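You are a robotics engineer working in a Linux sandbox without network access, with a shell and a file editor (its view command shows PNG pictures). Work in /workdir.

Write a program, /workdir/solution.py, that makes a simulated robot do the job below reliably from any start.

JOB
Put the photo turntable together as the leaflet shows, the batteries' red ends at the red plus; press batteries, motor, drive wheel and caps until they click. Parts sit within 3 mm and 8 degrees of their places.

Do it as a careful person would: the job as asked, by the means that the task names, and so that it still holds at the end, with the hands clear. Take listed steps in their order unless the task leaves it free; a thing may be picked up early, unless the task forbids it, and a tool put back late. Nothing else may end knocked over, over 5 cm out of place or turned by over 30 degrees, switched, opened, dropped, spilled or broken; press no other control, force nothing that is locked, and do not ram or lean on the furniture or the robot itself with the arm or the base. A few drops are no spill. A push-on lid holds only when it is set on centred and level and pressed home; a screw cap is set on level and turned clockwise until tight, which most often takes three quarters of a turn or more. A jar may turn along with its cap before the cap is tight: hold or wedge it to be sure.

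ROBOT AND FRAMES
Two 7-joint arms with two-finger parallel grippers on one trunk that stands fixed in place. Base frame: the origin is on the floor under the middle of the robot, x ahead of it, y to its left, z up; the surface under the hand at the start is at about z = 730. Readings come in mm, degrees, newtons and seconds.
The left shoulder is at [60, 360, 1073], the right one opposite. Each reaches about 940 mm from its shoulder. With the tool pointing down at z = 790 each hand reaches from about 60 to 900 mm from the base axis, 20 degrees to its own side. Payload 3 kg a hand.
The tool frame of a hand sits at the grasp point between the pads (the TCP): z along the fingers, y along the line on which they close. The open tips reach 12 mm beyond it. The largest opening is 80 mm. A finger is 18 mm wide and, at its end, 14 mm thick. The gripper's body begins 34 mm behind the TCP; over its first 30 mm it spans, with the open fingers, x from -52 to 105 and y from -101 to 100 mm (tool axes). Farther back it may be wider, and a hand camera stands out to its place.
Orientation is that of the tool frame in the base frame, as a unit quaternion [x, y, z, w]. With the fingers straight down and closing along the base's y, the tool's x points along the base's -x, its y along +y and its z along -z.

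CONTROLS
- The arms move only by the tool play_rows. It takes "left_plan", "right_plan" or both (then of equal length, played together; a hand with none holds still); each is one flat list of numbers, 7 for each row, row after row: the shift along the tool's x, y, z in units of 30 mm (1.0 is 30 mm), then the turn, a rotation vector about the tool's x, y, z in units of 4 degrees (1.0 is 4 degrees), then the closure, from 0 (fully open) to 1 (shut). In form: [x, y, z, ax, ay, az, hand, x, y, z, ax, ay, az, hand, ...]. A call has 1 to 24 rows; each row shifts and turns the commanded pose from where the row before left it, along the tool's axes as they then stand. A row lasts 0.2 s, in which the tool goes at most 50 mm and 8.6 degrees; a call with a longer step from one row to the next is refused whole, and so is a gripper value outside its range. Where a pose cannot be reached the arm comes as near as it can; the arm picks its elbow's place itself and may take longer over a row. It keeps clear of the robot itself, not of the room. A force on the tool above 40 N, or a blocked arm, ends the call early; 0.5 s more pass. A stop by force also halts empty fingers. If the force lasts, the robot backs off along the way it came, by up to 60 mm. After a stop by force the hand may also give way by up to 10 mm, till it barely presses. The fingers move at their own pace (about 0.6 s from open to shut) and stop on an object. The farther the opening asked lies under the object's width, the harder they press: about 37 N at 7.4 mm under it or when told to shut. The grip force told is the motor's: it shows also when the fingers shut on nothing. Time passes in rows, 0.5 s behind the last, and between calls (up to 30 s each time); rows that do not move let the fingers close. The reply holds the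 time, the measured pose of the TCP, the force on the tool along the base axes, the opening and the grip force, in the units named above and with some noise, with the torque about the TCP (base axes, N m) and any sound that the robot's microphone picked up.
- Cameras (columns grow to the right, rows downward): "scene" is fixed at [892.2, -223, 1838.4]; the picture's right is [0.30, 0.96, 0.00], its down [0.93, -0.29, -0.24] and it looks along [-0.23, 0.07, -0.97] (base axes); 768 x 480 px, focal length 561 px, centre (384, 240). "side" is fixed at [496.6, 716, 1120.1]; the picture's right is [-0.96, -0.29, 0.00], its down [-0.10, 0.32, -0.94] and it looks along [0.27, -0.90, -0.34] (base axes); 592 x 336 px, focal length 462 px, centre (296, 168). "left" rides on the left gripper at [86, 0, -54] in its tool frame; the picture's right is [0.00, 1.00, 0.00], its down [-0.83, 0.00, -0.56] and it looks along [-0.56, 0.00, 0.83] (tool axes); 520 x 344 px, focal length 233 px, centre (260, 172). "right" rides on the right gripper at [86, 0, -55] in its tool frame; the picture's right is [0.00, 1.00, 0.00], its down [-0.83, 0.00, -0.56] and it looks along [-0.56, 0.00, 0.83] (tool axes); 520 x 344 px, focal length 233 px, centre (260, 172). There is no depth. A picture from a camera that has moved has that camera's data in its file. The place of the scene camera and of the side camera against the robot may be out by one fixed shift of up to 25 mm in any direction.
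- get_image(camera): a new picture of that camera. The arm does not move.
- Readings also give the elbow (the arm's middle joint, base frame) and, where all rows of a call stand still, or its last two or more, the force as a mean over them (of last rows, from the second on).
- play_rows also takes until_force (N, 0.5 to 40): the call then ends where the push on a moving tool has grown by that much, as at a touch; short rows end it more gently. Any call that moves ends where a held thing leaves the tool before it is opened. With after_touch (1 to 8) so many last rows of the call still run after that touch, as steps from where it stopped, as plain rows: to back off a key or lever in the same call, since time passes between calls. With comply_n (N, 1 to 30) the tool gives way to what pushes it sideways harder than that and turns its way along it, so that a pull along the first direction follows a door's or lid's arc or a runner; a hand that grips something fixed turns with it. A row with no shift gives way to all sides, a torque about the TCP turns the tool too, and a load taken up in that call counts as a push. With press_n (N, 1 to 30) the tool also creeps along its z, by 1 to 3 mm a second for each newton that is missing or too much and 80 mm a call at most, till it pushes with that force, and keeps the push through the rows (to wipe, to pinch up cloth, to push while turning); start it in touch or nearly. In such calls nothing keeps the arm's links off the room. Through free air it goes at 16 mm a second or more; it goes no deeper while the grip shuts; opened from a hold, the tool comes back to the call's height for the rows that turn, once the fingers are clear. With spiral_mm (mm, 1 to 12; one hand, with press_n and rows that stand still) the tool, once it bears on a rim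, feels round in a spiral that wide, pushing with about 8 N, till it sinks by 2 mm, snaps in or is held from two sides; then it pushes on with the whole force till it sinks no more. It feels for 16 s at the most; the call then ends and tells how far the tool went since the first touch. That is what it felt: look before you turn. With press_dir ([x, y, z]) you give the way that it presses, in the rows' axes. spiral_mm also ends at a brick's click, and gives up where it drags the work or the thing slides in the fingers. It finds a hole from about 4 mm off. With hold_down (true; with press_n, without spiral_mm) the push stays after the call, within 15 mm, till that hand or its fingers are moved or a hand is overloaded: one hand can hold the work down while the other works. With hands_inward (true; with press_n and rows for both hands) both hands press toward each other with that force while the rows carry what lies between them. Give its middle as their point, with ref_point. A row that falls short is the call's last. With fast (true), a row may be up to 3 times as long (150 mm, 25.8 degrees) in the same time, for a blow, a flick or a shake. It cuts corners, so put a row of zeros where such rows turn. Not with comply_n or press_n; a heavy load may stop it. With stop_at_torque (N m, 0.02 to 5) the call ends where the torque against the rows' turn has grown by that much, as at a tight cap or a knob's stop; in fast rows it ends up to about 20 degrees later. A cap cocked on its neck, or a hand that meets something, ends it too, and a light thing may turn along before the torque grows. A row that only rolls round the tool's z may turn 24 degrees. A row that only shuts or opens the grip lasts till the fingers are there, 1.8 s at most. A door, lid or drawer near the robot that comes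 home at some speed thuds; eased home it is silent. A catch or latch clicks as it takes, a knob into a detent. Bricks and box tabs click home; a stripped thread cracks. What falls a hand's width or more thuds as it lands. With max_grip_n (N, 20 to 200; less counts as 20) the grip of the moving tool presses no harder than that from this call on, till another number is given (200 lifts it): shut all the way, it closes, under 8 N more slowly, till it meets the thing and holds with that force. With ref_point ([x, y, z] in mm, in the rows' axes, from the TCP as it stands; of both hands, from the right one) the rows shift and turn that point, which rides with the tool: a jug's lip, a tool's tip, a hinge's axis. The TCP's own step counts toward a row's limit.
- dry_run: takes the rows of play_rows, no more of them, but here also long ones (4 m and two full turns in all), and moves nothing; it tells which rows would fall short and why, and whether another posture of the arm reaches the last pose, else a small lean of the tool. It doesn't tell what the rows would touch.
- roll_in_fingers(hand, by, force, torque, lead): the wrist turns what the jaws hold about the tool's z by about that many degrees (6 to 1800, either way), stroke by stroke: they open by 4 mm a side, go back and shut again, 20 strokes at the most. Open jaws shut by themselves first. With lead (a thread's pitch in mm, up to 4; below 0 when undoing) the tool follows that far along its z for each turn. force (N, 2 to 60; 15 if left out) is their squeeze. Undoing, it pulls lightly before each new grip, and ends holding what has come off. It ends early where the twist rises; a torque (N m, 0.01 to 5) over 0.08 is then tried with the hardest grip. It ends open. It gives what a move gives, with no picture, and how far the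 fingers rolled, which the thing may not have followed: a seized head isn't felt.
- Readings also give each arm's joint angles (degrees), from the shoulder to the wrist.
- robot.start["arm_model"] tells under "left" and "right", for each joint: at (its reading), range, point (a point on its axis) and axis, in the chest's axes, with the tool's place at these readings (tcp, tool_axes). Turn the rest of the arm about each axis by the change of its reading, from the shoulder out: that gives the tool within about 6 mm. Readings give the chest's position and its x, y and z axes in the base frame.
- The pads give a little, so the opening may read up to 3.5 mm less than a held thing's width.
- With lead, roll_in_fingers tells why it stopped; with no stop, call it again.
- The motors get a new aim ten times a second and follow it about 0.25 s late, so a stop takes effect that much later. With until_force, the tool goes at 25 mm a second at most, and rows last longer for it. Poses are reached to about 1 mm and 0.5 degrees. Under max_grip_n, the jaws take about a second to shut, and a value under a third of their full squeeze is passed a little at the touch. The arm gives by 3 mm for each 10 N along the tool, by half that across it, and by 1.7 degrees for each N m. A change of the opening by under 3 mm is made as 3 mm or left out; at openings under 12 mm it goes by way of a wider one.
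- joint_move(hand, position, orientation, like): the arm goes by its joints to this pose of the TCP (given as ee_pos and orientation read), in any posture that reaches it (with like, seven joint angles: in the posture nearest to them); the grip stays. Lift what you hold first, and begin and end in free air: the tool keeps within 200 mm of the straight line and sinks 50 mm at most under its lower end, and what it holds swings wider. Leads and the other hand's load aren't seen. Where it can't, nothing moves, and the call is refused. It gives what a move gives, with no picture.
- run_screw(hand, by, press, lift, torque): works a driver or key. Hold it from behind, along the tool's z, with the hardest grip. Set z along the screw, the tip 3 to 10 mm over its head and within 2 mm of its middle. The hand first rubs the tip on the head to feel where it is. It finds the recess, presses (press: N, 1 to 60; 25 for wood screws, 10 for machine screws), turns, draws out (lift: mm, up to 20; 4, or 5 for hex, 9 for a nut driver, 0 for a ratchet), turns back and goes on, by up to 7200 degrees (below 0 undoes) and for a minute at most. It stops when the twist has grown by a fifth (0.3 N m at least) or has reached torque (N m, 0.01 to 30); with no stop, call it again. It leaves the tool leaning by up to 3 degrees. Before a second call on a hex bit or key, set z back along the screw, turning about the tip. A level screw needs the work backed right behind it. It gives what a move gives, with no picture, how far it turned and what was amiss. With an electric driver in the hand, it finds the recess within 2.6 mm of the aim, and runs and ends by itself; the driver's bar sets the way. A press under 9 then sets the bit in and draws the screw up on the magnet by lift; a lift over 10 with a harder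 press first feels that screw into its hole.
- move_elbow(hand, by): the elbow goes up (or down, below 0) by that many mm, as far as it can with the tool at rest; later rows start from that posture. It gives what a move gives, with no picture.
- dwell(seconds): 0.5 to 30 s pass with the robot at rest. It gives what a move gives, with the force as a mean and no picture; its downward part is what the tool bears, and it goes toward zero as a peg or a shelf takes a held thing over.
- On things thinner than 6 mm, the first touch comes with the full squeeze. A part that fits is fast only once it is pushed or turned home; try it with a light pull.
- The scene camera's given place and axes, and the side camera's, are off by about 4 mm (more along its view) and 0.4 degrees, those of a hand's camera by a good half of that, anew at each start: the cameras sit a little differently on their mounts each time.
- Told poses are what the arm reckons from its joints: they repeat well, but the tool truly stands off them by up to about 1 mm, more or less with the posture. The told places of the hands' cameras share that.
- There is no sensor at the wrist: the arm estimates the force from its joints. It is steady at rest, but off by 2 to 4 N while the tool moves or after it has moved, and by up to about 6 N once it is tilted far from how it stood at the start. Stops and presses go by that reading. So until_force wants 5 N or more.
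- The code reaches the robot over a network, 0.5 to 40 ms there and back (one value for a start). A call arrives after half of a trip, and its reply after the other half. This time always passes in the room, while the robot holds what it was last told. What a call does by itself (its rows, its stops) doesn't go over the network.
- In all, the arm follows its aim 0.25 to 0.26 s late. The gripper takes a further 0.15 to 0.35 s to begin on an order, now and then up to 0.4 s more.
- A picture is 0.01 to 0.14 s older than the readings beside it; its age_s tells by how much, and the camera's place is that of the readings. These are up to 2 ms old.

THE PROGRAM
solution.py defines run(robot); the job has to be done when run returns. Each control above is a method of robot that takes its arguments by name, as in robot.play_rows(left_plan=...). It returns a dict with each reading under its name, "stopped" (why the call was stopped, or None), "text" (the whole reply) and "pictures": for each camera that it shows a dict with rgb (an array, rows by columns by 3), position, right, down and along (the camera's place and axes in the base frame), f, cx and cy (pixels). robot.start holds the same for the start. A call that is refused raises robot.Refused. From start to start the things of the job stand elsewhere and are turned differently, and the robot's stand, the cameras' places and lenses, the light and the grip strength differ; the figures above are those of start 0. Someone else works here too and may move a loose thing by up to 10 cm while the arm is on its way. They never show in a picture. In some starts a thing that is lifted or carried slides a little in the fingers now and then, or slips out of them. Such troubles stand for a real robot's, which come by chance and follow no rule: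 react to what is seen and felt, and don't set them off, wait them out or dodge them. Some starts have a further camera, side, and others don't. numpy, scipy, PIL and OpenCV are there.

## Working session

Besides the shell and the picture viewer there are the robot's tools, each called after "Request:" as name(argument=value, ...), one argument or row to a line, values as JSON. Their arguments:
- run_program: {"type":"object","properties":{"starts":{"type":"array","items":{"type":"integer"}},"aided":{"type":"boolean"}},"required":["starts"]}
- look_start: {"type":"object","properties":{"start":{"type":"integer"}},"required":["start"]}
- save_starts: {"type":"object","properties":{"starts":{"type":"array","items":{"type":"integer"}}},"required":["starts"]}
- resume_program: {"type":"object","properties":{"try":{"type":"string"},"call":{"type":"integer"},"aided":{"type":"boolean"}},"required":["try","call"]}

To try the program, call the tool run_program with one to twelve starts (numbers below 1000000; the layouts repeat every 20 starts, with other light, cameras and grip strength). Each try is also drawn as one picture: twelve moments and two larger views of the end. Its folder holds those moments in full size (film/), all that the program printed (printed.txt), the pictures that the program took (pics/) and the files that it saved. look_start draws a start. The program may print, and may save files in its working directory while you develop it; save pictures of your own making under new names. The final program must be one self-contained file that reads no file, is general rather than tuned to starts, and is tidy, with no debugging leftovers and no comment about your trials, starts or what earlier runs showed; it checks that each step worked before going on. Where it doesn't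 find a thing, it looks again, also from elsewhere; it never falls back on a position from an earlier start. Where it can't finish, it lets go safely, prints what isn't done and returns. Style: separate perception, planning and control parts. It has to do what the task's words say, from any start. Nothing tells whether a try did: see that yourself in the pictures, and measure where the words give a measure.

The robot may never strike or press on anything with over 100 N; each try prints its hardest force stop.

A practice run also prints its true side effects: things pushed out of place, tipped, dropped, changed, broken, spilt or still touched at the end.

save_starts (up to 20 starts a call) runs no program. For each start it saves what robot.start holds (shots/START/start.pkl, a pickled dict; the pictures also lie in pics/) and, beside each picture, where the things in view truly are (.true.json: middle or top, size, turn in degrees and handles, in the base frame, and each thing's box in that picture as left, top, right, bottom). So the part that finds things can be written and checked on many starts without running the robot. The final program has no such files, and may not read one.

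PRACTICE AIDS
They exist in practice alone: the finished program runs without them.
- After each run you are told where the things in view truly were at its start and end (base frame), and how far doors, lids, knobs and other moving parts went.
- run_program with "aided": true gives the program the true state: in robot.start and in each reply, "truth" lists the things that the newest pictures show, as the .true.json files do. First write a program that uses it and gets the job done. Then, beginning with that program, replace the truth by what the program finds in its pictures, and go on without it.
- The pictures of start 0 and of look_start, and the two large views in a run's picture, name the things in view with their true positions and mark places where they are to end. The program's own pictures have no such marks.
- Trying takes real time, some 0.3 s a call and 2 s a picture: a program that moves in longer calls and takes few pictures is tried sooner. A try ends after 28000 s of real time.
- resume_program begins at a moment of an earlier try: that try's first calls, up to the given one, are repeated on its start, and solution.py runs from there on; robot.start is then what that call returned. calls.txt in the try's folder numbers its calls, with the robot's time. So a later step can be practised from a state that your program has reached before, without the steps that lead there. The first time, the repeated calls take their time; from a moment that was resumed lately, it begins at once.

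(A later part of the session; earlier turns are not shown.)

```bash
cd /workdir && sed -n 1,500p solution.py
```

```text
"""Assembles the photo turntable in the leaflet's order.

The right hand builds; the left hand brings over what lies beyond its reach.
Lengths are in mm, angles in degrees, and poses are 4x4 matrices in the base frame.
"""
import copy
import math
from collections import Counter
from dataclasses import dataclass, replace
from functools import cached_property
from itertools import chain, islice, product

import cv2
import numpy as np
from scipy.spatial.distance import cdist
from scipy.spatial.transform import Rotation


class Trouble(Exception):
    """A step did not work out."""


class NotFound(Trouble):
    """A part is nowhere to be seen."""


class Lost(Trouble):
    """A part has gone missing near a place."""

    def __init__(self, message, pose):
        super().__init__(message)
        self.place = pose[:3, 3]


# ----------------------------------------------------------------------------
# Geometry
# ----------------------------------------------------------------------------

UP = np.array([0.0, 0.0, 1.0])


def shift(x=0.0, y=0.0, z=0.0):
    pose = np.eye(4)
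    pose[:3, 3] = x, y, z
    return pose


def turn(x=0.0, y=0.0, z=0.0):
    """The rotation with this rotation vector."""
    pose = np.eye(4)
    pose[:3, :3] = cv2.Rodrigues(np.radians([x, y, z]))[0]
    return pose


def inverse(pose):
    result = np.eye(4)
    result[:3, :3] = pose[:3, :3].T
    result[:3, 3] = -pose[:3, :3].T @ pose[:3, 3]
    return result


def apply(pose, points):
    return np.asarray(points, float) @ pose[:3, :3].T + pose[:3, 3]


def placed(pose, position):
    """The same orientation at another position."""
    result = pose.copy()
    result[:3, 3] = position
    return result


def above(pose, height):
    return shift(z=height) @ pose


def turned(pose, rotation):
    """The pose turned about its own origin by a rotation given in base axes."""
    return placed(rotation @ pose, pose[:3, 3])


def rotation_vector(pose):
    return Rotation.from_matrix(pose[:3, :3]).as_rotvec(degrees=True)


def swing(source, target):
    """The shortest rotation that takes one unit vector to another."""
    axis = np.cross(source, target)
    sine = np.linalg.norm(axis)
    if sine < 1e-9:
        return np.eye(4) if source @ target > 0 else turn(x=180)
    return turn(*axis / sine * math.degrees(math.atan2(sine, source @ target)))


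def angle_between(first, second):
    return math.degrees(math.atan2(np.linalg.norm(np.cross(first, second)), first @ second))


def steepness(vector):
    """How far a direction is from level."""
    return abs(90.0 - angle_between(vector, UP))


def bearing(vector):
    return math.degrees(math.atan2(vector[1], vector[0]))


def wrap(angle):
    return (angle + 180.0) % 360.0 - 180.0


def gap(first, second):
    """The level distance between two poses."""
    return float(np.linalg.norm(first[:2, 3] - second[:2, 3]))


def nearest_on(path, pose):
    """The pose on a path of poses that is nearest to the given one."""
    def between(start, end, share):
        step = inverse(start) @ end
        return start @ shift(*share * step[:3, 3]) @ turn(*share * rotation_vector(step))

    def distance(other):
        step = inverse(other) @ pose
        return np.linalg.norm(step[:3, 3]) + 0.1 * np.linalg.norm(rotation_vector(step))

    return min((between(start, end, share) for start, end in zip(path, path[1:]) for share in np.linspace(0, 1, 21)),
               key=distance)


FINGERS_DOWN = turn(y=180)


def hand_axes(heading, lean=0.0):
    """The tool pointing down, its camera facing `heading`, the tips swung that way by `lean`."""
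    return turn(z=heading) @ turn(y=-lean) @ FINGERS_DOWN


def heading_and_tilt(tool):
    """Splits a tool's orientation into its heading and the rotation vector of its tilt."""
    tilt = swing(-UP, tool[:3, 2])
    return bearing(-(inverse(tilt) @ tool)[:3, 0]), rotation_vector(tilt)


# ----------------------------------------------------------------------------
# The kit: shapes of the parts and their places on the turntable's base
# ----------------------------------------------------------------------------

TABLE = 730.0
TRAY_FLOOR = TABLE + 5
WORK_AREA = (555.0, 925.0)  # in x, from the table's front edge to the foot of the leaflet
EDGE_SPACING = 2.5
SKIN = 0.15


def spread(low, high, spacing=EDGE_SPACING):
    count = max(1, round((high - low) / spacing))
    return low + (high - low) * (np.arange(count) + 0.5) / count


def ticks(low, high):
    return np.linspace(low, high, 1 + math.ceil((high - low) / EDGE_SPACING))


def slab_span(start, way, low, high):
    """The part of each ray that lies between two planes."""
    way = np.where(np.abs(way) < 1e-9, 1e-9, way)
    first, second = (low + SKIN - start) / way, (high - SKIN - start) / way
    return np.minimum(first, second), np.maximum(first, second)


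def round_span(start, way, radius):
    """The part of each ray that lies within a radius of the z axis."""
    square = np.maximum((way[:, :2] ** 2).sum(1), 1e-9)
    middle = -(start[:, :2] * way[:, :2]).sum(1) / square
    half = np.sqrt(np.maximum(middle ** 2 - ((start[:, :2] ** 2).sum(1) - radius ** 2) / square, 0.0))
    return middle - half, middle + half


class Tube:
    """A cylinder, perhaps bored, about the z axis of its frame.

    `edges` names those that show in a picture: t(op), b(ottom) and s(ides).
    """

    def __init__(self, radius, z, bore=0.0, frame=None, colour=None, edges="tbs"):
        self.radius, self.z, self.bore, self.colour, self.edges = radius, z, bore, colour, edges
        self.bounds = np.array([(-radius, radius), (-radius, radius), z], float)
        self.frame = np.eye(4) if frame is None else frame

    def creases(self):
        for name, height in zip("bt", self.z):
            for radius in (self.radius, self.bore):
                if name in self.edges and radius > 0:
                    angles = spread(0, 2 * np.pi, min(0.7, max(0.07, EDGE_SPACING / radius)))
                    cos, sin = np.cos(angles), np.sin(angles)
                    yield np.c_[radius * cos, radius * sin, 0 * cos + height], np.c_[-sin, cos, 0 * cos]

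    def outlines(self, eye):
        distance = math.hypot(eye[0], eye[1])
        if "s" in self.edges and distance > self.radius:
            heights = spread(*self.z)
            for sign in (-1, 1):
                angle = math.atan2(eye[1], eye[0]) + sign * math.acos(self.radius / distance)
                foot = self.radius * np.array([math.cos(angle), math.sin(angle), 0.0])
                yield foot + np.outer(heights, UP), np.tile(UP, (len(heights), 1))

    def core(self):
        angles = np.linspace(0, 2 * np.pi, 8, endpoint=False)
        radius = (self.radius + self.bore) / 2
        return np.array([[radius * math.cos(a), radius * math.sin(a), np.interp(t, (0, 1), self.z)]
                         for a in angles for t in (0.35, 0.8)])

    def hull(self):
        circles = [*product([self.radius], ticks(*self.z)), *product(np.arange(self.radius - 8, self.bore, -8), self.z)]
        return np.array([[radius * math.cos(angle), radius * math.sin(angle), height]
                         for angle in np.radians(range(0, 360, 10)) for radius, height in circles])

    def hides(self, start, way):
        near, far = slab_span(start[:, 2], way[:, 2], *self.z)
        enter, leave = round_span(start, way, self.radius - SKIN)
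        near, far = np.maximum(np.maximum(near, enter), 0.0), np.minimum(np.minimum(far, leave), 1.0)
        if not self.bore:
            return near < far
        enter, leave = round_span(start, way, self.bore + SKIN)
        return (near < far) & ~((enter <= near) & (far <= leave))

    def excess(self, points):
        """How far the points lie beyond its bounds, radially and along z."""
        radial = np.hypot(points[:, 0], points[:, 1])
        radial = np.maximum(radial - self.radius, self.bore - radial if self.bore else -np.inf)
        return np.c_[radial, np.maximum(self.z[0] - points[:, 2], points[:, 2] - self.z[1])]


class Block:
    """A box along the axes of its frame; `edges` as for a tube."""

    def __init__(self, x, y, z, frame=None, colour=None, edges="tbs"):
        self.bounds, self.colour, self.edges = np.sort([x, y, z], axis=1).astype(float), colour, edges
        self.frame = np.eye(4) if frame is None else frame

    def creases(self):
        for along in range(3):
            steps = spread(*self.bounds[along], 1.4 * EDGE_SPACING)
            first, second = [axis for axis in range(3) if axis != along]
            for i, j in ((0, 0), (0, 1), (1, 0), (1, 1)):
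                if ("s" if along == 2 else "bt"[j]) in self.edges and np.ptp(self.bounds[along]) > 2.5:
                    points = np.zeros((len(steps), 3))
                    points[:, along], points[:, first] = steps, self.bounds[first, i]
                    points[:, second] = self.bounds[second, j]
                    yield points, np.tile(np.eye(3)[along], (len(steps), 1))

    def outlines(self, eye):
        return ()

    def core(self):
        shares = np.array([[a, b, c] for a in (0.3, 0.7) for b in (0.3, 0.7) for c in (0.3, 0.7)])
        return self.bounds[:, 0] + shares * np.ptp(self.bounds, axis=1)

    def hull(self):
        return np.array(list(product(*(ticks(*span) for span in self.bounds))))

    def hides(self, start, way):
        near, far = slab_span(start, way, self.bounds[:, 0], self.bounds[:, 1])
        return np.maximum(near.max(1), 0.0) < np.minimum(far.min(1), 1.0)

    def excess(self, points):
        return np.maximum(self.bounds[:, 0] - points, points - self.bounds[:, 1])


class Shape:
    """A rigid thing made of tubes and blocks."""

    def __init__(self, *solids):
        self.solids = [(solid, inverse(solid.frame)) for solid in solids]
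        self.creases = [(apply(solid.frame, points), tangents @ solid.frame[:3, :3].T)
                        for solid in solids for points, tangents in solid.creases()]

    @cached_property
    def spheres(self):
        """The middles and radii of spheres round the solids."""
        return (np.array([apply(solid.frame, solid.bounds.mean(1)) for solid, _ in self.solids]),
                np.array([np.linalg.norm(np.ptp(solid.bounds, axis=1)) / 2 for solid, _ in self.solids]))

    def edges(self, eye):
        """Points on the edges that an eye at this place sees, and the edges' directions."""
        found = self.creases + [(apply(solid.frame, points), tangents @ solid.frame[:3, :3].T)
                                for solid, back in self.solids
                                for points, tangents in solid.outlines(apply(back, eye))]
        points, tangents = (np.vstack(column) for column in zip(*found))
        seen = ~self.hides(eye, points)
        return points[seen], tangents[seen]

    def colours(self, eye):
        """For each coloured solid, its colour and points that show it to this eye."""
        for solid, _ in self.solids:
            if solid.colour:
                points = apply(solid.frame, solid.core())
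                yield solid.colour, points[~self.hides(eye, points, but=solid.colour)]

    def hides(self, eye, points, but=""):
        hidden = np.zeros(len(points), bool)
        for solid, back in self.solids:
            if solid.colour != but:
                start = apply(back, points)
                hidden |= solid.hides(start, apply(back, eye) - start)
        return hidden

    def mounted(self, pose, plain=False):
        """Its solids as parts of a larger shape; plain ones only hide what is behind them."""
        solids = [copy.copy(solid) for solid, _ in self.solids]
        for solid in solids:
            solid.frame = pose @ solid.frame
            if plain:
                solid.edges, solid.colour = "", None
        return solids

    def distance(self, points):
        """The least distance of any of the points from the shape; below 0 if one is inside."""
        least = np.inf
        middles, radii = self.spheres
        bounds = cdist(middles, points).min(1) - radii
        for index in np.argsort(bounds):
            if bounds[index] > least:
                break
            solid, back = self.solids[index]
            excess = solid.excess(apply(back, points))
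            least = min(least, (np.linalg.norm(np.maximum(excess, 0), axis=1) + np.minimum(excess.max(1), 0)).min())
        return least


def finger_shape(opening):
    """The two fingers in the tool frame, a little oversize."""
    inner = opening / 2
    return Shape(*[Block((-10.5, 10.5), (side * inner, side * (inner + thickness)), z, edges="")
                   for side in (-1, 1) for thickness, z in ((16, (-9, 13.5)), (28, (-45, -9)))])


def rim_shape(length, width):
    """The rim of a tray, about its middle on the table."""
    walls = zip((length / 2, width / 2) * 2, (width / 2, length / 2) * 2, (0, 90, 180, 270))
    return Shape(*[Block((far - 6, far), (-wide, wide), (0, 11), frame=turn(z=angle), edges="")
                   for far, wide, angle in walls])


ALONG_X = turn(y=90)
BATTERY_BAYS = (32, -32)
FORKS = (30, 330, 90, 270, 150, 210)
BASE_RIM = (Tube(94, (0, 23.8), bore=90.2, colour="dark", edges="tb"), Tube(90.2, (0, 12), edges="t"))


def base_shape():
    """The base: origin under the spindle, x away from the panel."""
    solids = [*BASE_RIM, Tube(5, (12, 55), edges="bs"), Tube(3.8, (55, 58), edges="t"),
              Tube(15.5, (12, 17.8), bore=12.35, frame=shift(y=-36), edges="tb"),
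              Block((-134.8, -92.5), (-41.6, 41.6), (0, 11.8))]
    for side in (-1, 1):
        solids += [Tube(4.4, (12, 14.9), frame=shift(13 * side, 38), edges="tb"),
                   Tube(1.95, (14.9, 21.5), frame=shift(13 * side, 38), edges="s"),
                   Tube(2.8, (11.8, 20.5), frame=shift(-112, 21 * side), edges="s"),
                   Block((-5, 5), (-1.2, 1.2), (11, 12.2), frame=shift(32 * side, -7.9), edges="t"),
                   Block((-1.2, 1.2), (-5, 5), (11, 12.2), frame=shift(32 * side, -7.9), edges="t")]
        for end in (-1, 1):
            clip = shift(32 * side, 17 * end)
            solids += [Block((-7.7, 7.7), (-2.9, 2.9), (12, 15.5), frame=clip, edges="tb"),
                       Block((7.7, 10.5), (-2.9, 2.9), (12, 23.3), frame=clip),
                       Block((-7.7, -10.5), (-2.9, 2.9), (12, 23.3), frame=clip),
                       Block((-4, 4), (26 * end, 28 * end), (12, 25.6), frame=shift(32 * side))]
    for angle in FORKS:
        for radius in (63, 79):
            fork = turn(z=angle) @ shift(radius)
            solids += [Block((-2, 2), (-7, 7), (12, 26.4), frame=fork, edges="bs"),
                       Block((-2, 2), (4, 7), (26.4, 34.9), frame=fork, edges="t"),
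                       Block((-2, 2), (-4, -7), (26.4, 34.9), frame=fork, edges="t")]
    return Shape(*solids)


@dataclass(eq=False)
class Grip:
    """A way to take a part, in the part's frame."""
    point: tuple                 # between the finger tips
    width: float
    spin: float = 0.0            # the fingers close along y, turned by this about z
    margins: tuple = (6, 3.5)    # between the part and each open finger, best first
    from_below: bool = False     # for a part that lies upside down


@dataclass(eq=False)
class Kind:
    """A kind of part. Its frame has z up when it is assembled."""
    name: str
    shape: Shape
    colour: str
    radius: float          # of its footprint
    grips: tuple = ()      # the first one is for building it in
    period: float = 0.0    # the turn about z that leaves it the same; 0 if round
    lying: bool = False    # a cylinder about x, which may roll
    rest: float = 0.0      # height of its origin over the surface it lies on
    stand: float = 0.0     # how much higher the tray's rails hold it
    outline: Shape = None  # a round stand-in that is quicker to search for
    socket: float = 0.0    # radius of the hole that shows only in its underside
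    tilts: tuple = (0, 22, 45, 68, 90)  # at which it may lie after a fall

    @cached_property
    def hull(self):
        return np.vstack([apply(solid.frame, solid.hull()) for solid, _ in self.shape.solids])

    @cached_property
    def middle(self):
        return (self.hull.min(0) + self.hull.max(0)) / 2

    @property
    def top(self):
        return self.hull[:, 2].max()

    def bottom(self, pose):
        return (self.hull @ pose[2, :3]).min() + pose[2, 3]

    def tilt(self, pose):
        return steepness(pose[:3, 0]) if self.lying else angle_between(pose[:3, 2], UP)

    def levelled(self, pose):
        return placed(turn(z=bearing(pose[:3, 0])), pose[:3, 3])


BASE = Kind("base", base_shape(), "dark", 94, period=360, outline=Shape(*BASE_RIM))
BATTERY = Kind("battery", Shape(Tube(7, (-24.8, 9.8), frame=ALONG_X, colour="blue"),
                                Tube(7, (9.8, 23.3), frame=ALONG_X, colour="red", edges="ts")),
               "blue", 26, (Grip((0, 0, -3.5), 14), Grip((0, 0, -3.5), 49.5, 90)), period=360, lying=True, rest=7.2)
MOTOR = Kind("motor", Shape(Tube(11.9, (0, 17.7), colour="steel"), Tube(1.9, (17.7, 25), edges="sb")),
             "steel", 12, (Grip((2.5, 0, 7.5), 24),), tilts=(0, 22, 45, 68, 90, 112, 145))
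BOARD = Kind("circuit board", Shape(Block((-10, 10), (-18, 18), (0, 1.8), colour="green"),
                                    Block((-7.8, 7.8), (-6.8, 6.8), (1.8, 13.6), colour="green", edges="ts"),
                                    Tube(2.5, (1.3, 1.8), frame=shift(y=13), edges="t"),
                                    Tube(2.5, (1.3, 1.8), frame=shift(y=-13), edges="t")),
             "green", 21, (Grip((0, 0, 8), 14), Grip((0, 0, 7), 16, 90), Grip((0, 0, 5.5), 20, 90, from_below=True)),
             period=180, tilts=(0, 22, 45, 68, 100, 133, 180))
DRIVE_WHEEL = Kind("drive wheel", Shape(Tube(13.2, (0, 8), bore=2.0, colour="yellow")),
                   "yellow", 13.2, (Grip((0, 0, 2), 26.4),))
ROLLER = Kind("roller", Shape(Tube(10.8, (-4.8, 4.8), frame=ALONG_X, colour="orange"),
                              Tube(2.5, (-13, 13), frame=ALONG_X)),
              "orange", 14, (Grip((0, 0, -6), 22),), period=180, lying=True, rest=10.9, stand=0.5)
BUSH = Kind("brass bush", Shape(Tube(11, (0, 21.8), bore=5.3, colour="brass")),
            "brass", 11, (Grip((0, 0, 14), 22), Grip((0, 0, 5), 22)))
BEARING = Kind("thrust bearing", Shape(Tube(16, (0, 6), bore=5.3, colour="steel")),
               "steel", 16, (Grip((0, 0, 1.2), 32),), stand=6)
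RED_CAP = Kind("red cap", Shape(Tube(8.9, (0, 12), colour="red")),
               "red", 9, (Grip((0, 0, 4), 18), Grip((0, 0, 4), 18, from_below=True)), socket=2.8)
GREY_CAP = Kind("grey cap", Shape(Tube(11.9, (0, 12.4), colour="pale")),
                "pale", 12, (Grip((0, 0, 4), 24), Grip((0, 0, 5), 24, from_below=True)), socket=2.8)
CARRIER_DISCS = (Tube(82, (8, 15.8), bore=50.2, colour="teal"), Tube(29, (8, 19.5), edges="bs", colour="teal"),
                 Tube(28.1, (19.5, 20.9), bore=5.2, edges="t", colour="teal"))
CARRIER = Kind("carrier wheel",
               Shape(*CARRIER_DISCS, *[Block((28, 51), (-7.1, 7.1), (8, 15.7), frame=turn(z=angle), colour="teal")
                                       for angle in (0, 120, 240)]),
               "teal", 82, (Grip((3, 0, 10), 58, margins=(3.5,)),), period=120, outline=Shape(*CARRIER_DISCS),
               tilts=(0, 7, 14, 21))
RING = Kind("platter ring", Shape(Tube(88, (0, 14), bore=30, colour="pale")),
            "pale", 88, (Grip((0, 58.3, 6), 59),), stand=7, tilts=(0, 7, 14, 21))
CENTRE_CAP = Kind("centre cap", Shape(Tube(29, (0, 8.9), colour="pale")),
                  "pale", 29, (Grip((0, 0, 4), 58), Grip((0, 0, 1.5), 58), Grip((0, 0, 6), 58, from_below=True)),
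                  socket=5, tilts=(0, 14, 28, 42))
PARTS = (BATTERY, MOTOR, BOARD, DRIVE_WHEEL, ROLLER, BUSH, BEARING, RED_CAP, GREY_CAP, CARRIER, RING, CENTRE_CAP)
BROAD = (CARRIER, RING)


@dataclass(eq=False)
class Step:
    """One part and its seat in the base's frame."""
    kind: Kind
    seat: np.ndarray
    entry: float          # how far above its seat the part meets what guides it
    release: float = 0.0  # how far above its seat the fingers let it go
    clicks: bool = False


def leaflet(plus_sides=(-1, -1)):
    """The steps in the leaflet's order; `plus_sides` tell on which side of y each battery's plus lies."""
    return [*[Step(BATTERY, shift(x, 0, 23.2) @ turn(z=90 * side), 10, clicks=True)
              for x, side in zip(BATTERY_BAYS, plus_sides)],
            Step(MOTOR, shift(0, -36, 12), 6, clicks=True),
            Step(BOARD, shift(0, 38, 15) @ turn(z=90), 7.5, release=1),
            Step(DRIVE_WHEEL, shift(0, -36, 30.6), 7.4, clicks=True),
            *[Step(ROLLER, turn(z=angle) @ shift(71, 0, 29), 13, release=0.5) for angle in FORKS],
            Step(BUSH, shift(z=12), 46, release=3),
            Step(BEARING, shift(z=34), 24, release=0.5),
            Step(RED_CAP, shift(-112, -21, 12.5), 9, clicks=True),
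            Step(GREY_CAP, shift(-112, 21, 12.5), 9, clicks=True),
            Step(CARRIER, shift(z=32), 18, release=0.5),
            Step(RING, shift(z=48), 5, release=0.5),
            Step(CENTRE_CAP, shift(z=55), 7, release=4.5, clicks=True)]


# ----------------------------------------------------------------------------
# Perception
# ----------------------------------------------------------------------------

# Hue range, saturation range and brightness range (as a share of the table's) of each colour.
COLOURS = {
    "red": ((-9, 13), (0.36, 1.0), (0.1, 9)), "orange": ((8, 36), (0.55, 1.0), (0.08, 9)),
```

```bash
cd /workdir && sed -n 500,1140p solution.py
```

```text
    "red": ((-9, 13), (0.36, 1.0), (0.1, 9)), "orange": ((8, 36), (0.55, 1.0), (0.08, 9)),
    "brass": ((12, 62), (0.3, 1.0), (0.08, 9)), "yellow": ((36, 68), (0.35, 1.0), (0.2, 9)),
    "green": ((85, 162), (0.2, 1.0), (0.08, 9)), "teal": ((162, 200), (0.3, 1.0), (0.08, 9)),
    "blue": ((205, 250), (0.35, 1.0), (0.1, 9)), "pink": ((-55, -3), (0.17, 0.58), (0.15, 9)),
    "pale": ((0, 359.9), (0.0, 0.17), (0.4, 9)), "steel": ((0, 359.9), (0.0, 0.26), (0.2, 9)),
    "dark": ((0, 359.9), (0.0, 0.3), (0.0, 0.8)),
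}
EDGE_NOISE = 0.6    # pixels
LEVEL = 0.01        # a spread that holds an angle fixed
WORTH_A_LOOK = 0.3  # likeness from afar
CONVINCING = 0.45   # likeness from close by


def camera_pose(picture):
    pose = shift(*picture["position"])
    axes = np.column_stack([picture["right"], picture["down"], picture["along"]])
    pose[:3, :3] = Rotation.from_matrix(axes).as_matrix()
    return pose


def table_colour(picture):
    """The colour of the bare table in a picture of the whole work place."""
    pixels = picture["rgb"][:picture["rgb"].shape[0] * 2 // 3].reshape(-1, 3).astype(float)
    high, low = pixels.max(1), pixels.min(1)
    plain = (high - low < 0.26 * high) & (pixels[:, 1] >= pixels[:, 2]) & (high > np.median(high)) & (high < 250)
    return np.median(pixels[plain] if plain.any() else pixels, axis=0)


@dataclass
class Camera:
    """A hand's camera: its pose in the tool frame, and the colour in which it shows the bare table."""
    mount: np.ndarray
    white: np.ndarray


class View:
    """A picture, with the camera's place and the things known to block its sight."""

    def __init__(self, picture, camera, tool, opening):
        self.camera, self.tool = camera, tool
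        self.focal, self.centre = picture["f"], np.array([picture["cx"], picture["cy"]])
        self.size = np.array(picture["rgb"].shape[1::-1])
        self.blockers = [(finger_shape(opening), tool)]
        self.rgb = cv2.GaussianBlur(picture["rgb"].astype(np.float32), (0, 0), 0.5)
        self.tones = 255.0 * (self.rgb / 255.0) ** 0.7
        balanced = np.minimum(self.rgb / camera.white, 255.0 / camera.white.max())
        self.hsv = cv2.cvtColor(balanced.astype(np.float32), cv2.COLOR_RGB2HSV)
        self.masks = {}
        self.grain, self.directions = self.edge_directions()

    @property
    def pose(self):
        return self.tool @ self.camera.mount

    @property
    def eye(self):
        return self.pose[:3, 3]

    def edge_directions(self):
        """The picture's grain, and per pixel the doubled angle of its edge as a vector of length up to 1."""
        across, down = (cv2.Sobel(self.tones, cv2.CV_32F, *axis, scale=0.125) for axis in ((1, 0), (0, 1)))
        xx, yy, xy = (cv2.GaussianBlur(m.sum(2), (0, 0), 0.8) for m in (across ** 2, down ** 2, across * down))
        grain = math.sqrt(np.percentile(xx + yy, 35))
        return grain, np.dstack([xx - yy, 2 * xy]) / (xx + yy + (2.5 + 1.5 * grain) ** 2)[..., None]

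    def mask(self, colour):
        if colour not in self.masks:
            (first, last), saturation, value = COLOURS[colour]
            self.masks[colour] = (((self.hsv[..., 0] - first) % 360 <= last - first)
                                  & (self.hsv[..., 1] >= saturation[0]) & (self.hsv[..., 1] <= saturation[1])
                                  & (self.hsv[..., 2] >= value[0]) & (self.hsv[..., 2] <= value[1]))
        return self.masks[colour]

    def near(self, colour):
        return cv2.dilate(self.mask(colour).astype(np.uint8), np.ones((3, 3))) > 0

    def project(self, points):
        local = apply(inverse(self.pose), points)
        return self.centre + self.focal * local[..., :2] / np.maximum(local[..., 2:], 1.0)

    def inside(self, pixels, margin=3):
        return ((pixels >= margin) & (pixels < self.size - margin)).all(-1)

    def sample(self, image, pixels):
        columns, rows = np.moveaxis(np.clip(pixels, 0, self.size - 1).astype(int), -1, 0)
        return image[rows, columns]

    def sample_shifted(self, image, points, shifts):
        """One row for each shift of what an image has at the points; zero beyond its border."""
        back = inverse(self.pose)
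        local, moved = apply(back, points).astype(np.float32), (shifts @ back[:3, :3].T).astype(np.float32)
        scale = np.float32(self.focal) / np.maximum(local[:, 2] + moved[:, 2:], 1)
        columns, rows = ((local[:, axis] + moved[:, axis, None]) * scale + np.float32(self.centre[axis] - 0.5)
                         for axis in (0, 1))
        return cv2.remap(image, columns, rows, cv2.INTER_NEAREST)

    def sees(self, points, blockers=()):
        seen = self.inside(self.project(points))
        for shape, pose in (*self.blockers, *blockers):
            back = inverse(pose)
            seen &= ~shape.hides(apply(back, self.eye), apply(back, points))
        return seen

    def edges(self, shape, pose, blockers=()):
        """The shape's edge points and directions that show in this picture, in the shape's frame."""
        points, tangents = shape.edges(apply(inverse(pose), self.eye))
        rays = apply(pose, points) - self.eye
        across = np.linalg.norm(np.cross(rays, tangents @ pose[:3, :3].T), axis=1) > 0.25 * np.linalg.norm(rays, axis=1)
        seen = across & self.sees(apply(pose, points), blockers)
        return points[seen], tangents[seen]

    def normals(self, points, tangents):
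        step = self.project(points + 0.1 * tangents) - self.project(points)
        return np.c_[step[:, 1], -step[:, 0]] / (np.linalg.norm(step, axis=1, keepdims=True) + 1e-9)

    def nearest_edges(self, pixels, normals, reach):
        """For each pixel, how far along its normal the picture's edge lies, and how far to trust that."""
        offsets = np.arange(-reach - 1.0, reach + 1.01, 0.5)
        profile = 0.0
        for aside in (-1, 0, 1):
            spots = pixels + aside * normals[:, ::-1] * (-1, 1) - 0.5
            grid = (spots[:, None] + offsets[:, None] * normals[:, None]).astype(np.float32)
            profile = profile + cv2.remap(self.tones, grid, None, cv2.INTER_LINEAR,
                                          borderMode=cv2.BORDER_REPLICATE) / 3
        slope = np.linalg.norm(profile[:, 2:] - profile[:, :-2], axis=2)
        before, here, after, offsets = slope[:, :-2], slope[:, 1:-1], slope[:, 2:], offsets[2:-2]
        merit = ((here >= before) & (here > after)) * np.sqrt(here) * np.exp(-(offsets / reach) ** 2)
        best = np.arange(len(pixels)), merit.argmax(1)
        bend = np.minimum(before[best] - 2 * here[best] + after[best], -1e-6)
        found = (merit[best] > 0) & (here[best] > 2.0 + self.grain)
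        offset = offsets[best[1]] + 0.25 * (before[best] - after[best]) / bend
        return np.where(found, offset, 0.0), found * np.minimum(here[best] / 25.0, 1.0)

    def measure(self, points, tangents, reach):
        """Edge misfits in pixels, their weights, and their rates of change as the points move."""
        pixels, normals = self.project(points), self.normals(points, tangents)
        offsets, weights = self.nearest_edges(pixels, normals, reach)
        depth = apply(inverse(self.pose), points)[:, 2:]
        rates = np.c_[self.focal * normals, -((pixels - self.centre) * normals).sum(1)] / depth
        return -offsets, weights, rates @ self.pose[:3, :3].T


def robust_step(rates, misfits, weights, spreads, offsets, scale):
    """The change of the unknowns that best removes the misfits, keeping each near its prior."""
    prior = 1.0 / np.asarray(spreads, float) ** 2
    step = np.zeros(len(prior))
    for _ in range(6):
        trust = weights / (1.0 + ((misfits + rates @ step) / scale) ** 2) / EDGE_NOISE ** 2
        step = -np.linalg.solve((rates.T * trust) @ rates + np.diag(prior),
                                rates.T @ (trust * misfits) + prior * offsets)
    return step


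def motion_rates(points, rates, frame):
    """How misfits change as the points shift along and turn about the axes of a frame."""
    return np.c_[rates @ frame[:3, :3], np.radians(np.cross(points - frame[:3, 3], rates)) @ frame[:3, :3]]


def fit(shape, pose, views, spreads, axes=None, blockers=(), reaches=(5, 3, 2, 1.5)):
    """Moves a shape onto its edges in the views.

    `spreads` tell how far it may be off along and about the `axes` (by default the base frame's).
    """
    axes = np.eye(4) if axes is None else axes
    moved = np.zeros(6)
    for index, reach in enumerate(reaches):
        if index % 2 == 0:
            edges = [(view, *view.edges(shape, pose, blockers)) for view in views]
        frame, rows = placed(axes, pose[:3, 3]), []
        for view, points, tangents in edges:
            if len(points):
                points = apply(pose, points)
                misfits, weights, rates = view.measure(points, tangents @ pose[:3, :3].T, reach)
                rows.append((motion_rates(points, rates, frame), misfits, weights))
        if not rows:
            break
        step = robust_step(*map(np.concatenate, zip(*rows)), spreads, moved, 0.3 * reach)
        moved += step
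        pose = frame @ shift(*step[:3]) @ turn(*step[3:]) @ inverse(frame) @ pose
    return pose


def edge_match(shape, pose, view, blockers=()):
    """From 0 to 1, how much of the shape's edges the picture shows at this pose."""
    points, tangents = view.edges(shape, pose, blockers)
    if len(points) < 8:
        return 0.0
    points, tangents = apply(pose, points), tangents @ pose[:3, :3].T
    misfits, weights, _ = view.measure(points, tangents, 2.5)
    aligned = (view.sample(view.directions, view.project(points)) * doubled(view.normals(points, tangents))).sum(1)
    return float(np.mean((weights > 0) * np.exp(-(misfits / 1.2) ** 2) * np.clip(2 * aligned, 0, 1)))


def colour_match(shape, pose, view, blockers=()):
    """From 0 to 1, how much of the shape's surface has its colour in the picture."""
    shares = []
    for colour, probes in shape.colours(apply(inverse(pose), view.eye)):
        probes = apply(pose, probes)
        shares += list(view.sample(view.mask(colour), view.project(probes[view.sees(probes, blockers)])))
    return float(np.mean(shares)) if shares else 1.0


def likeness(shape, pose, view, blockers=()):
    return edge_match(shape, pose, view, blockers) * min(1.0, 1.6 * colour_match(shape, pose, view, blockers))


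def presence(shape, pose, view, blockers=()):
    """As `likeness`, but for close views, in which the hand's shadow takes much of the colour away."""
    return edge_match(shape, pose, view, blockers) * min(1.0, 5 * colour_match(shape, pose, view, blockers))


def doubled(normals):
    return np.c_[normals[:, 0] ** 2 - normals[:, 1] ** 2, 2 * normals[:, 0] * normals[:, 1]]


def sweep(shape, pose, view, shifts, blockers=()):
    """A rough likeness of the shape for each of these shifts of its pose."""
    eye = apply(inverse(pose), view.eye)
    points, tangents = view.edges(shape, pose, blockers)
    if len(points) < 8:
        return np.zeros(len(shifts))
    keep = np.linspace(0, len(points) - 1, min(len(points), 120)).astype(int)
    points, tangents = apply(pose, points[keep]), tangents[keep] @ pose[:3, :3].T
    expected = doubled(view.normals(points, tangents)).astype(np.float32).ravel() / len(points)
    scores = view.sample_shifted(view.directions, points, shifts).reshape(len(shifts), -1) @ expected
    shares = [view.sample_shifted(view.mask(colour).view(np.uint8), apply(pose, probes), shifts)
              for colour, probes in shape.colours(eye) if len(probes)]
    return scores * np.minimum(1.0, 0.1 + 1.6 * np.hstack(shares).mean(1)) if shares else scores


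def level_grid(half, step):
    steps = np.arange(-half, half + 1e-6, step)
    return np.stack(np.meshgrid(steps, steps, 0.0, indexing="ij"), axis=-1).reshape(-1, 3)


def pixel_size(view, pose):
    return (apply(inverse(view.pose), pose[:3, 3])[2]) / view.focal


def track(kind, pose, view, span, spin=0.0, blockers=()):
    """The pose within `span` mm and `spin` degrees of the given one at which a thing shows best."""
    step = max(1.5 * pixel_size(view, pose), span / 14.0)
    shifts = level_grid(span, step) if span else np.zeros((1, 3))
    turn_step = min(15.0, math.degrees(2 * step / kind.radius))
    count = round(spin / turn_step) if kind.period else 0
    best = (-1.0, pose)
    for angle in np.arange(-count, count + 1) * turn_step:
        trial = turned(pose, turn(z=angle))
        scores = sweep(kind.shape, trial, view, shifts, blockers)
        if scores.max() > best[0]:
            best = (scores.max(), shift(*shifts[scores.argmax()]) @ trial)
    return best[1]


def lock_on(kind, pose, view):
    """Where a thing seems to be to a camera whose place is known only roughly."""
    trials = [fit(kind.shape, track(kind, above(pose, height), view, 16), [view], (5, 5, 5, LEVEL, LEVEL, 2))
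              for height in (-8, -4, 0, 4, 8)]
    return max(trials, key=lambda trial: edge_match(kind.shape, trial, view))


def calibrate(camera, kind, pose, views, spreads):
    """Finds how the camera sits on the hand from views of one thing; returns that thing's pose."""
    spreads = np.r_[spreads, 3, 3, 5, [0.3] * 3, [0.04] * 3 * len(views)]
    moved = np.concatenate([np.zeros(12)] + [(lock_on(kind, pose, view) - pose)[:3, 3] for view in views])
    for reach in (4, 4, 3, 3, 2, 1.5, 1.5):
        rows = []
        for index, view in enumerate(views):
            own = slice(12 + 3 * index, 15 + 3 * index)
            seen = shift(*moved[own]) @ pose
            points, tangents = view.edges(kind.shape, seen)
            if len(points):
                points = apply(seen, points)
                misfits, weights, rates = view.measure(points, tangents @ pose[:3, :3].T, reach)
                block = np.zeros((len(points), len(spreads)))
                block[:, :6] = motion_rates(points, rates, shift(*pose[:3, 3]))
                block[:, 6:12], block[:, own] = -motion_rates(points, rates, view.pose), rates
                rows.append((block, misfits, weights))
        if not rows:
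            break
        step = robust_step(*map(np.concatenate, zip(*rows)), spreads, moved, 0.3 * reach)
        moved += step
        pose = shift(*step[:3]) @ turned(pose, turn(*step[3:6]))
        camera.mount = camera.mount @ shift(*step[6:9]) @ turn(*step[9:12])
    return pose


@dataclass(eq=False)
class Sighting:
    kind: Kind
    pose: np.ndarray
    likeness: float
    askew: bool = False  # it does not rest level on the table or a tray

    @property
    def middle(self):
        return apply(self.pose, self.kind.middle)

    @property
    def unmistakable(self):
        """Grey parts are easily confused with the base and with shadows."""
        return self.likeness > (0.65 if self.kind.colour in ("pale", "steel") else 0.5)


def strongest_peaks(kind, views, centres, attitudes, places, per_place=1):
    """The poses, among these places and attitudes, at which a kind of thing shows best in all the views."""
< truncated lines 307-366 >
...kind in BROAD else 24 if kind.lying else 16)))
        attitudes += [turn(z=360 * index / count) @ turn(y=tilt) @ turn(z=spin) @ shift(*-kind.middle)
                      for index in range(count // 2 if kind.lying and not tilt else count) for spin in spins]
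    return attitudes


def eventful_places(kind, view, centres):
    """The places round which a view shows both edges and the part's colour."""
    if kind in BROAD:
        return coloured_places(kind, view, centres, shift(*-kind.middle))
    size = max(1, round(1.4 * kind.radius * view.focal / np.linalg.norm(centres.mean(0) - view.eye)))
    edges = cv2.blur(np.linalg.norm(view.directions, axis=2), (2 * size, 2 * size))
    colour = cv2.blur(view.mask(kind.colour).astype(np.float32), (size, size))
    pixels = view.project(centres)
    return centres[view.inside(pixels) & (view.sample(edges, pixels) > 1 / size) & (view.sample(colour, pixels) > 0.12)]


def plausibility(kind, pose, obstacles):
    """From 0 to 1; it falls where a part would reach into other things, or hang in the air."""
    points, height = apply(pose, kind.hull), kind.bottom(pose) - TABLE
    clearance = min(shape.distance(apply(inverse(other), points)) for shape, other in obstacles)
    sunk, afloat = -min(height, clearance, WORK_AREA[1] - points[:, 0].max()), min(height - 10, clearance)
    return float(np.clip(min((5 - sunk) / 3, (8 - afloat) / 4), 0, 1))


def socket_evidence(kind, pose, views, blockers):
    """Above 0 if the views show a cap's socket where this pose has it, below 0 if they show none there."""
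    circle = np.array([turn(z=angle)[:3, 0] for angle in range(0, 360, 45)])
    hole, face = (apply(pose, share * kind.socket * circle) for share in (0.4, 2.0))
    evidence = 0.0
    for view in views:
        facing = angle_between(pose[:3, 2], pose[:3, 3] - view.eye) < 75
        if facing and view.sees(hole, blockers).all():
            inside, around = (np.median(view.sample(view.hsv[..., 2], view.project(spots))) for spots in (hole, face))
            evidence += 0.88 - inside / max(around, 0.01)
    return evidence


def hunt(kind, views, place, span, blockers):
    """Sightings of a part that may lie anyhow, and on anything, near a place that the views show."""
    step = 3.0 if kind in BROAD else 2.0
    centres = np.vstack([level_grid(span, step) + (*place[:2], TABLE + height) for height in np.arange(3, 70, step)])
    centres = centres[(centres[:, 0] > WORK_AREA[0]) & (centres[:, 0] < WORK_AREA[1])]
    for view in views:
        centres = eventful_places(kind, view, centres) if len(centres) else centres
    for pose in strongest_peaks(kind, views, centres, fallen_attitudes(kind), *((10, 6) if span > 30 else (3, 16))):
        pose = fit(kind.outline or kind.shape, pose, views, (3, 3, 3, 10, 10, 10), blockers=blockers,
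                   reaches=(3, 2.5, 2, 1.5))
        if kind.outline:
            pose = max((pose @ turn(z=spin) for spin in np.arange(0, kind.period, 4)),
                       key=lambda trial: edge_match(kind.shape, trial, views[0]))
        if kind.socket:
            pose = max((pose, pose @ shift(z=kind.top) @ turn(x=180)),
                       key=lambda trial: socket_evidence(kind, trial, views, blockers))
        if kind.lying:
            pose = pose @ turn(x=math.degrees(math.atan2(-pose[2, 1], pose[2, 2])))
        shown = [len(view.edges(kind.shape, pose, blockers)[0]) / len(kind.shape.edges(apply(inverse(pose), view.eye))[0])
                 for view in views]
        score = math.sqrt(np.prod([likeness(kind.shape, pose, view, blockers) for view in views]))
        score *= min(1.0, 1.6 * np.mean(shown)) * plausibility(kind, pose, blockers)
        yield settled(Sighting(kind, pose, score, askew=True))


def resting_height(kind, pose):
    """The height at which a part would rest on the table, a tray or its rails, whichever is nearest."""
    levels = np.array([TABLE, TRAY_FLOOR, TRAY_FLOOR + kind.stand]) + kind.rest
    return levels[np.abs(levels - pose[2, 3]).argmin()]


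def settled(part):
    """Takes a part that is nearly level, and nearly at a resting height, to rest there."""
    if part.kind.tilt(part.pose) < 7 and abs(resting_height(part.kind, part.pose) - part.pose[2, 3]) < 2.2:
        return Sighting(part.kind, part.pose if part.kind in BROAD else part.kind.levelled(part.pose), part.likeness)
    return part


def refine(part, pose, views, blockers):
    """The pose of a loose part that lies about here; broad parts may always lie a little aslant."""
    def fitted(start, height):
        tilt = 3.0 if kind in BROAD or part.askew else LEVEL
        spreads = (4, 4, height, tilt, tilt, 8 if kind.period else 3 if part.askew else LEVEL)
        return fit(kind.shape, start, views, spreads, blockers=blockers, reaches=(4, 3, 2, 1.5))

    kind = part.kind
    pose = fitted(pose, 0.3 if part.askew else 3.0)
    level = resting_height(kind, pose)
    if part.askew or len(views) < 2 or abs(level - pose[2, 3]) > 2.2 or kind.tilt(pose) > 1.5:
        return pose
    return fitted(placed(pose, (*pose[:2, 3], level)), 0.02)


def refine_held(kind, hold, view, blockers):
    """A held part's pose in the tool frame, and whether it still sits about as it was taken."""
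    def settle(start, sink, pitch):
        spreads = (0.05, 0.5, sink, 0.1, pitch, 0.3 if kind.period else LEVEL)
        pose = fit(kind.shape, start, [view], spreads, axes=view.tool, blockers=blockers, reaches=(4, 3, 2, 1.5))
        return inverse(view.tool) @ pose, presence(kind.shape, pose, view, blockers)

    kept, kept_score = settle(view.tool @ hold, 1, 0.2)
    sinks = np.outer(np.arange(-1, 12, 0.5), view.tool[:3, 2])
    pitched = [view.tool @ placed(turn(y=pitch) @ hold, hold[:3, 3]) for pitch in range(-30, 31, 3)]
    scores = np.array([sweep(kind.shape, pose, view, sinks, blockers) for pose in pitched])
    row, column = np.unravel_index(scores.argmax(), scores.shape)
    slid, slid_score = settle(shift(*sinks[column]) @ pitched[row], 3, 5)
    sunk, pitch = slid[2, 3] - hold[2, 3], rotation_vector(slid @ inverse(hold))[1]
    if sunk > -1 and (sunk > 2.2 or abs(pitch) > 4) and slid_score > kept_score + 0.15:
        return slid, False
    return kept, kept_score >= WORTH_A_LOOK and abs(kept[2, 3] - hold[2, 3]) < 2.2


def in_work_area(places):
    return (places[:, 0] > WORK_AREA[0]) & (places[:, 0] < WORK_AREA[1] - 25)


def places_in_view(view, height, step=2.5):
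    """A level grid of the places that a view shows well."""
    centres = level_grid(340, step) + (view.eye[0] + 120, view.eye[1], height)
    pixels = view.project(centres)
    steep = np.linalg.norm((centres - view.eye)[:, :2], axis=1) < 1.6 * (view.eye[2] - height)
    return centres[view.inside(pixels) & steep & in_work_area(centres)]


class Bench:
    """What is known of the work place: the base, the parts built in, and the loose parts."""

    def __init__(self):
        self.base = None
        self.whole = BASE  # the turntable as far as it is built
        self.built = []
        self.loose = []
        self.rims = []     # of the trays, as (shape, pose)
        self.bumps = []    # unknown things that the fingers have met, as (shape, pose)
        self.bare = None   # free places, as `bare_places` gives them
        self.refuted = []  # sightings that came to nothing

    def add(self, step):
        """Records a part as built in. Broad parts hide the base and become its landmarks."""
        self.built.append(step)
        small = [solid for step in self.built if step.kind not in BROAD
                 for solid in step.kind.shape.mounted(step.seat, plain=True)]
        broad = [solid for step in self.built if step.kind in BROAD
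                 for solid in (step.kind.outline or step.kind.shape).mounted(step.seat)]
        self.whole = replace(BASE, shape=Shape(*BASE.shape.mounted(np.eye(4)), *small, *broad),
                             outline=Shape(*BASE_RIM, *broad))

    def turntable(self):
        return [(self.whole.shape, self.base)]

    def obstacles(self, but=None):
        return self.turntable() + [(part.kind.shape, part.pose) for part in self.loose if part is not but]

    def in_the_way(self, part):
        return self.obstacles(but=part) + self.rims + self.bumps

    def best(self, kind):
        return max((part for part in self.loose if part.kind is kind), key=lambda part: part.likeness, default=None)

    def forget(self, part):
        self.loose = [other for other in self.loose if other is not part]

    def refute(self, part):
        self.forget(part)
        self.refuted.append(part)

    def on_base(self, pose):
        x, y, _ = apply(inverse(self.base), pose[:3, 3])
        return math.hypot(x, y) < BASE.radius or (-135 < x < 0 and abs(y) < 42)

    def note(self, sightings):
        """Adds sightings; where two claim one place, or the kit has no more such, the most convincing stay."""
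        kept = []
        missing = Counter(step.kind for step in leaflet()[len(self.built):])
        for part in sorted(self.loose + sightings, key=lambda part: -part.likeness):
            if part.likeness >= WORTH_A_LOOK and missing[part.kind] and all(
                    gap(part.pose, other.pose) > 0.95 * max(part.kind.radius, other.kind.radius) for other in kept):
                kept.append(part)
                missing[part.kind] -= 1
        self.loose = kept

    def scan(self, view):
        """Notes the loose parts that a view shows."""
        centres = places_in_view(view, TRAY_FLOOR)
        self.note([part for kind in PARTS for part in search(kind, view, centres) if not self.on_base(part.pose)])

    def strays(self, kind, views, place, span):
        """Sightings near a place of parts that are not yet known, the most convincing first."""
        def near(part, other, pose):
            return np.linalg.norm(part.middle - apply(pose, other.middle)) < 8

        known = ([(step.kind, self.base @ step.seat) for step in self.built]
                 + [(part.kind, part.pose) for part in self.loose])
        known = [other for other in known if other[0] is kind or other[0] not in BROAD]
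        sightings, strays = list(hunt(kind, views, place, span, self.obstacles())), []
        for part in sightings:
            part.likeness *= 0.9 ** sum(other.kind is kind and near(part, kind, other.pose) for other in self.refuted)
        for part in sorted(sightings, key=lambda part: -part.likeness):
            if part.likeness >= WORTH_A_LOOK and not any(near(part, *other) for other in known):
                strays.append(part)
                known.append((kind, part.pose))
        return strays

    def in_guide(self, step, pose):
        """Whether a part at this pose is in its seat, or needs only to be pressed home."""
        kind, seat = step.kind, self.base @ step.seat
        offset = apply(pose, kind.middle) - apply(seat, kind.middle)
        twist = abs(wrap(bearing(pose[:3, 0]) - bearing(seat[:3, 0]))) if kind.period and not kind.outline else 0
        return (np.linalg.norm(offset[:2]) < 2.5 and offset[2] < (step.entry - 2 if step.clicks else 2.5)
                and kind.tilt(pose) < 8 and min(twist, abs(kind.period - twist)) < 8)

    def find_base(self, view):
        """Searches a view for the base; returns how far above the table it seems to stand, or None."""
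        sightings = search(self.whole, view, places_in_view(view, TABLE))
        best = max(sightings, key=lambda sighting: sighting.likeness, default=None)
        if best is None or best.likeness < WORTH_A_LOOK:
            return None
        self.base = placed(best.pose, (*best.pose[:2, 3], TABLE))
        return best.pose[2, 3] - TABLE

    def follow_base(self, view, blockers=(), span=6.0):
        """Brings the base's pose up to date; False if the view does not show it about where it was."""
        shape = self.whole.shape
        blockers = [*blockers, *[(part.kind.shape, part.pose) for part in self.loose if self.on_base(part.pose)]]
        poses = [fit(shape, start, [view], (3, 3, 0.3, LEVEL, LEVEL, 3), blockers=blockers, reaches=(3, 2, 1.5, 1.5))
                 for start in (self.base, track(self.whole, self.base, view, span, span / 2, blockers))]
        scores = [edge_match(shape, pose, view, blockers) for pose in poses]
        pose, score = poses[np.argmax(scores)], max(scores)
        if score >= WORTH_A_LOOK:
            self.base = placed(pose, (*pose[:2, 3], TABLE))
        return score >= WORTH_A_LOOK

    def plus_sides(self, views):
        """For each battery bay, the side of the base's y on which the red plus is."""
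        def redness(x, side):
            marks = apply(self.base @ shift(x, 8 * side, 12), level_grid(4, 1.0))
            return sum(view.sample(view.mask("red"), view.project(marks))[view.sees(marks)].sum() for view in views)
        return [max((-1, 1), key=lambda side: redness(x, side)) for x in BATTERY_BAYS]


def tray_rims(views, step=2.0):
    """The rims of the trays that the views show, as (shape, pose)."""
    grid = level_grid(600, step) + (*np.mean([view.eye[:2] for view in views], axis=0), TABLE)
    pink = np.zeros(len(grid), bool)
    for view in views:
        foot, top = view.project(grid), view.project(grid + 10 * UP)
        pink |= view.inside(foot) & view.sample(view.mask("pink"), foot) & view.sample(view.mask("pink"), top)
    cells = pink.reshape(round(math.sqrt(len(grid))), -1).astype(np.uint8)
    count, labels, stats, _ = cv2.connectedComponentsWithStats(cv2.morphologyEx(cells, cv2.MORPH_OPEN, np.ones((5, 5))))
    rims = []
    for label in range(1, count):
        if stats[label, cv2.CC_STAT_AREA] * step ** 2 > 150 ** 2:
            (x, y), (length, width), angle = cv2.minAreaRect(grid[labels.ravel() == label, :2].astype(np.float32))
            rims.append((rim_shape(length + step, width + step), shift(x, y, TABLE) @ turn(z=angle)))
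    return rims


def bare_places(view, step=5.0):
    """Places on the bare table or tray, as rows of x, y, z and how far the bare patch reaches round each."""
    strong = np.linalg.norm(view.directions, axis=2) > 0.3
    table = view.mask("pale") & (np.abs(view.hsv[..., 2] - 1.0) < 0.45)
    grid = level_grid(300, step) + (view.eye[0] + 120, view.eye[1], TABLE)
    count = round(math.sqrt(len(grid)))
    places = []
    for surface, height in ((table, TABLE), (view.mask("pink"), TRAY_FLOOR)):
        grid[:, 2] = height
        bare = cv2.erode((surface & ~strong).astype(np.uint8), np.ones((2, 2)))
        cells = (view.sample(bare, view.project(grid)) & view.sees(grid)).reshape(count, count).astype(np.uint8)
        reach = step * cv2.distanceTransform(np.pad(cells, 1), cv2.DIST_L2, 5)[1:-1, 1:-1].ravel()
        places.append(np.c_[grid, reach][reach > 0])
    return np.vstack(places)


# ----------------------------------------------------------------------------
# Planning
# ----------------------------------------------------------------------------

FULL_OPENING = 80.0
```

```bash
cd /workdir && sed -n 804,868p solution.py
```

```text
def strongest_peaks(kind, views, centres, attitudes, places, per_place=1):
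    """The poses, among these places and attitudes, at which a kind of thing shows best in all the views."""
    shape, peaks = kind.outline or kind.shape, []
    tiles = np.floor(centres / (60.0, 60.0, 500 / kind.radius)).astype(int) @ (10 ** 6, 10 ** 3, 1)
    for tile in np.unique(tiles):
        spots = centres[tiles == tile]
        middle = spots.mean(0)
        spots = spots[np.argsort(np.abs(spots[:, 2] - middle[2]), kind="stable")]
        rays = [np.unique(np.floor(view.project(spots) / 1.5) @ (1, 1000), return_index=True, return_inverse=True)[1:]
                for view in views]
        for attitude in attitudes:
            scores = [np.maximum(0.0, sweep(shape, shift(*middle) @ attitude, view, spots[distinct] - middle))[same]
                      for view, (distinct, same) in zip(views, rays)]
            scores = np.prod(scores, axis=0) ** (1 / len(views)) * (spots[:, 2] + kind.bottom(attitude) > TABLE - 2)
            peaks += [(scores[index], spots[index], attitude) for index in np.argsort(-scores)[:12]
                      if scores[index] > 0.15]
    groups = []
    for _, spot, attitude in sorted(peaks, key=lambda peak: -peak[0]):
        group = next((group for group in groups if np.linalg.norm((spot - group[0][0])[:2]) < 0.8 * kind.radius), None)
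        if group is None:
            if len(groups) < places:
                groups.append([(spot, attitude)])
        elif len(group) < per_place and all(attitude is not other for _, other in group):
            group.append((spot, attitude))
    return [shift(*spot) @ attitude for group in groups for spot, attitude in group]


def coloured_places(kind, view, centres, attitude):
    """The places at which a thing in this attitude would mostly cover its own colour."""
    probes = [(kind.colour, attitude[:3, 3])]
    if kind.outline or not kind.period:
        probes = [(colour, probe) for colour, points in (kind.outline or kind.shape).colours(500 * UP)
                  for probe in apply(attitude, points[1::2])]
    pixels = [(colour, view.project(centres + probe)) for colour, probe in probes]
    hits = [view.inside(spots) & view.sample(view.near(colour), spots) for colour, spots in pixels]
    return centres[np.mean(hits, axis=0) >= 0.5]


def search(kind, view, centres):
    """Sightings of a kind of thing that rests level, among places on a level grid."""
    resting = shift(z=kind.rest)
    angles = np.arange(0, kind.period, 15.0) if kind.period and not kind.outline else [0.0]
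    sightings = []
    for pose in strongest_peaks(kind, [view], coloured_places(kind, view, centres, resting),
                                [turn(z=angle) @ resting for angle in angles], 10):
        if kind.outline:
            pose = fit(kind.outline, pose, [view], (5, 5, 4, LEVEL, LEVEL, LEVEL))
            if likeness(kind.outline, pose, view) < WORTH_A_LOOK:
                continue
            pose = track(kind, pose, view, 0.0, kind.period / 2)
        pose = fit(kind.shape, pose, [view], (5, 5, 3, LEVEL, LEVEL, 10 if kind.period else LEVEL), reaches=(3, 2, 1.5))
        sightings.append(Sighting(kind, pose, likeness(kind.shape, pose, view)))
    return sightings


def fallen_attitudes(kind):
    """The ways in which a fallen part may lie, about its middle."""
    spins = np.arange(0, kind.period, 180 if kind.lying else 15) if kind.period and not kind.outline else (0,)
    attitudes = []
    for tilt in kind.tilts:
        girth = math.cos(math.radians(tilt)) if kind.lying else math.sin(math.radians(tilt))
        count = max(1, round(girth * (40 if kind in BROAD else 24 if kind.lying else 16)))
        attitudes += [turn(z=360 * index / count) @ turn(y=tilt) @ turn(z=spin) @ shift(*-kind.middle)
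                      for index in range(count // 2 if kind.lying and not tilt else count) for spin in spins]
    return attitudes
```

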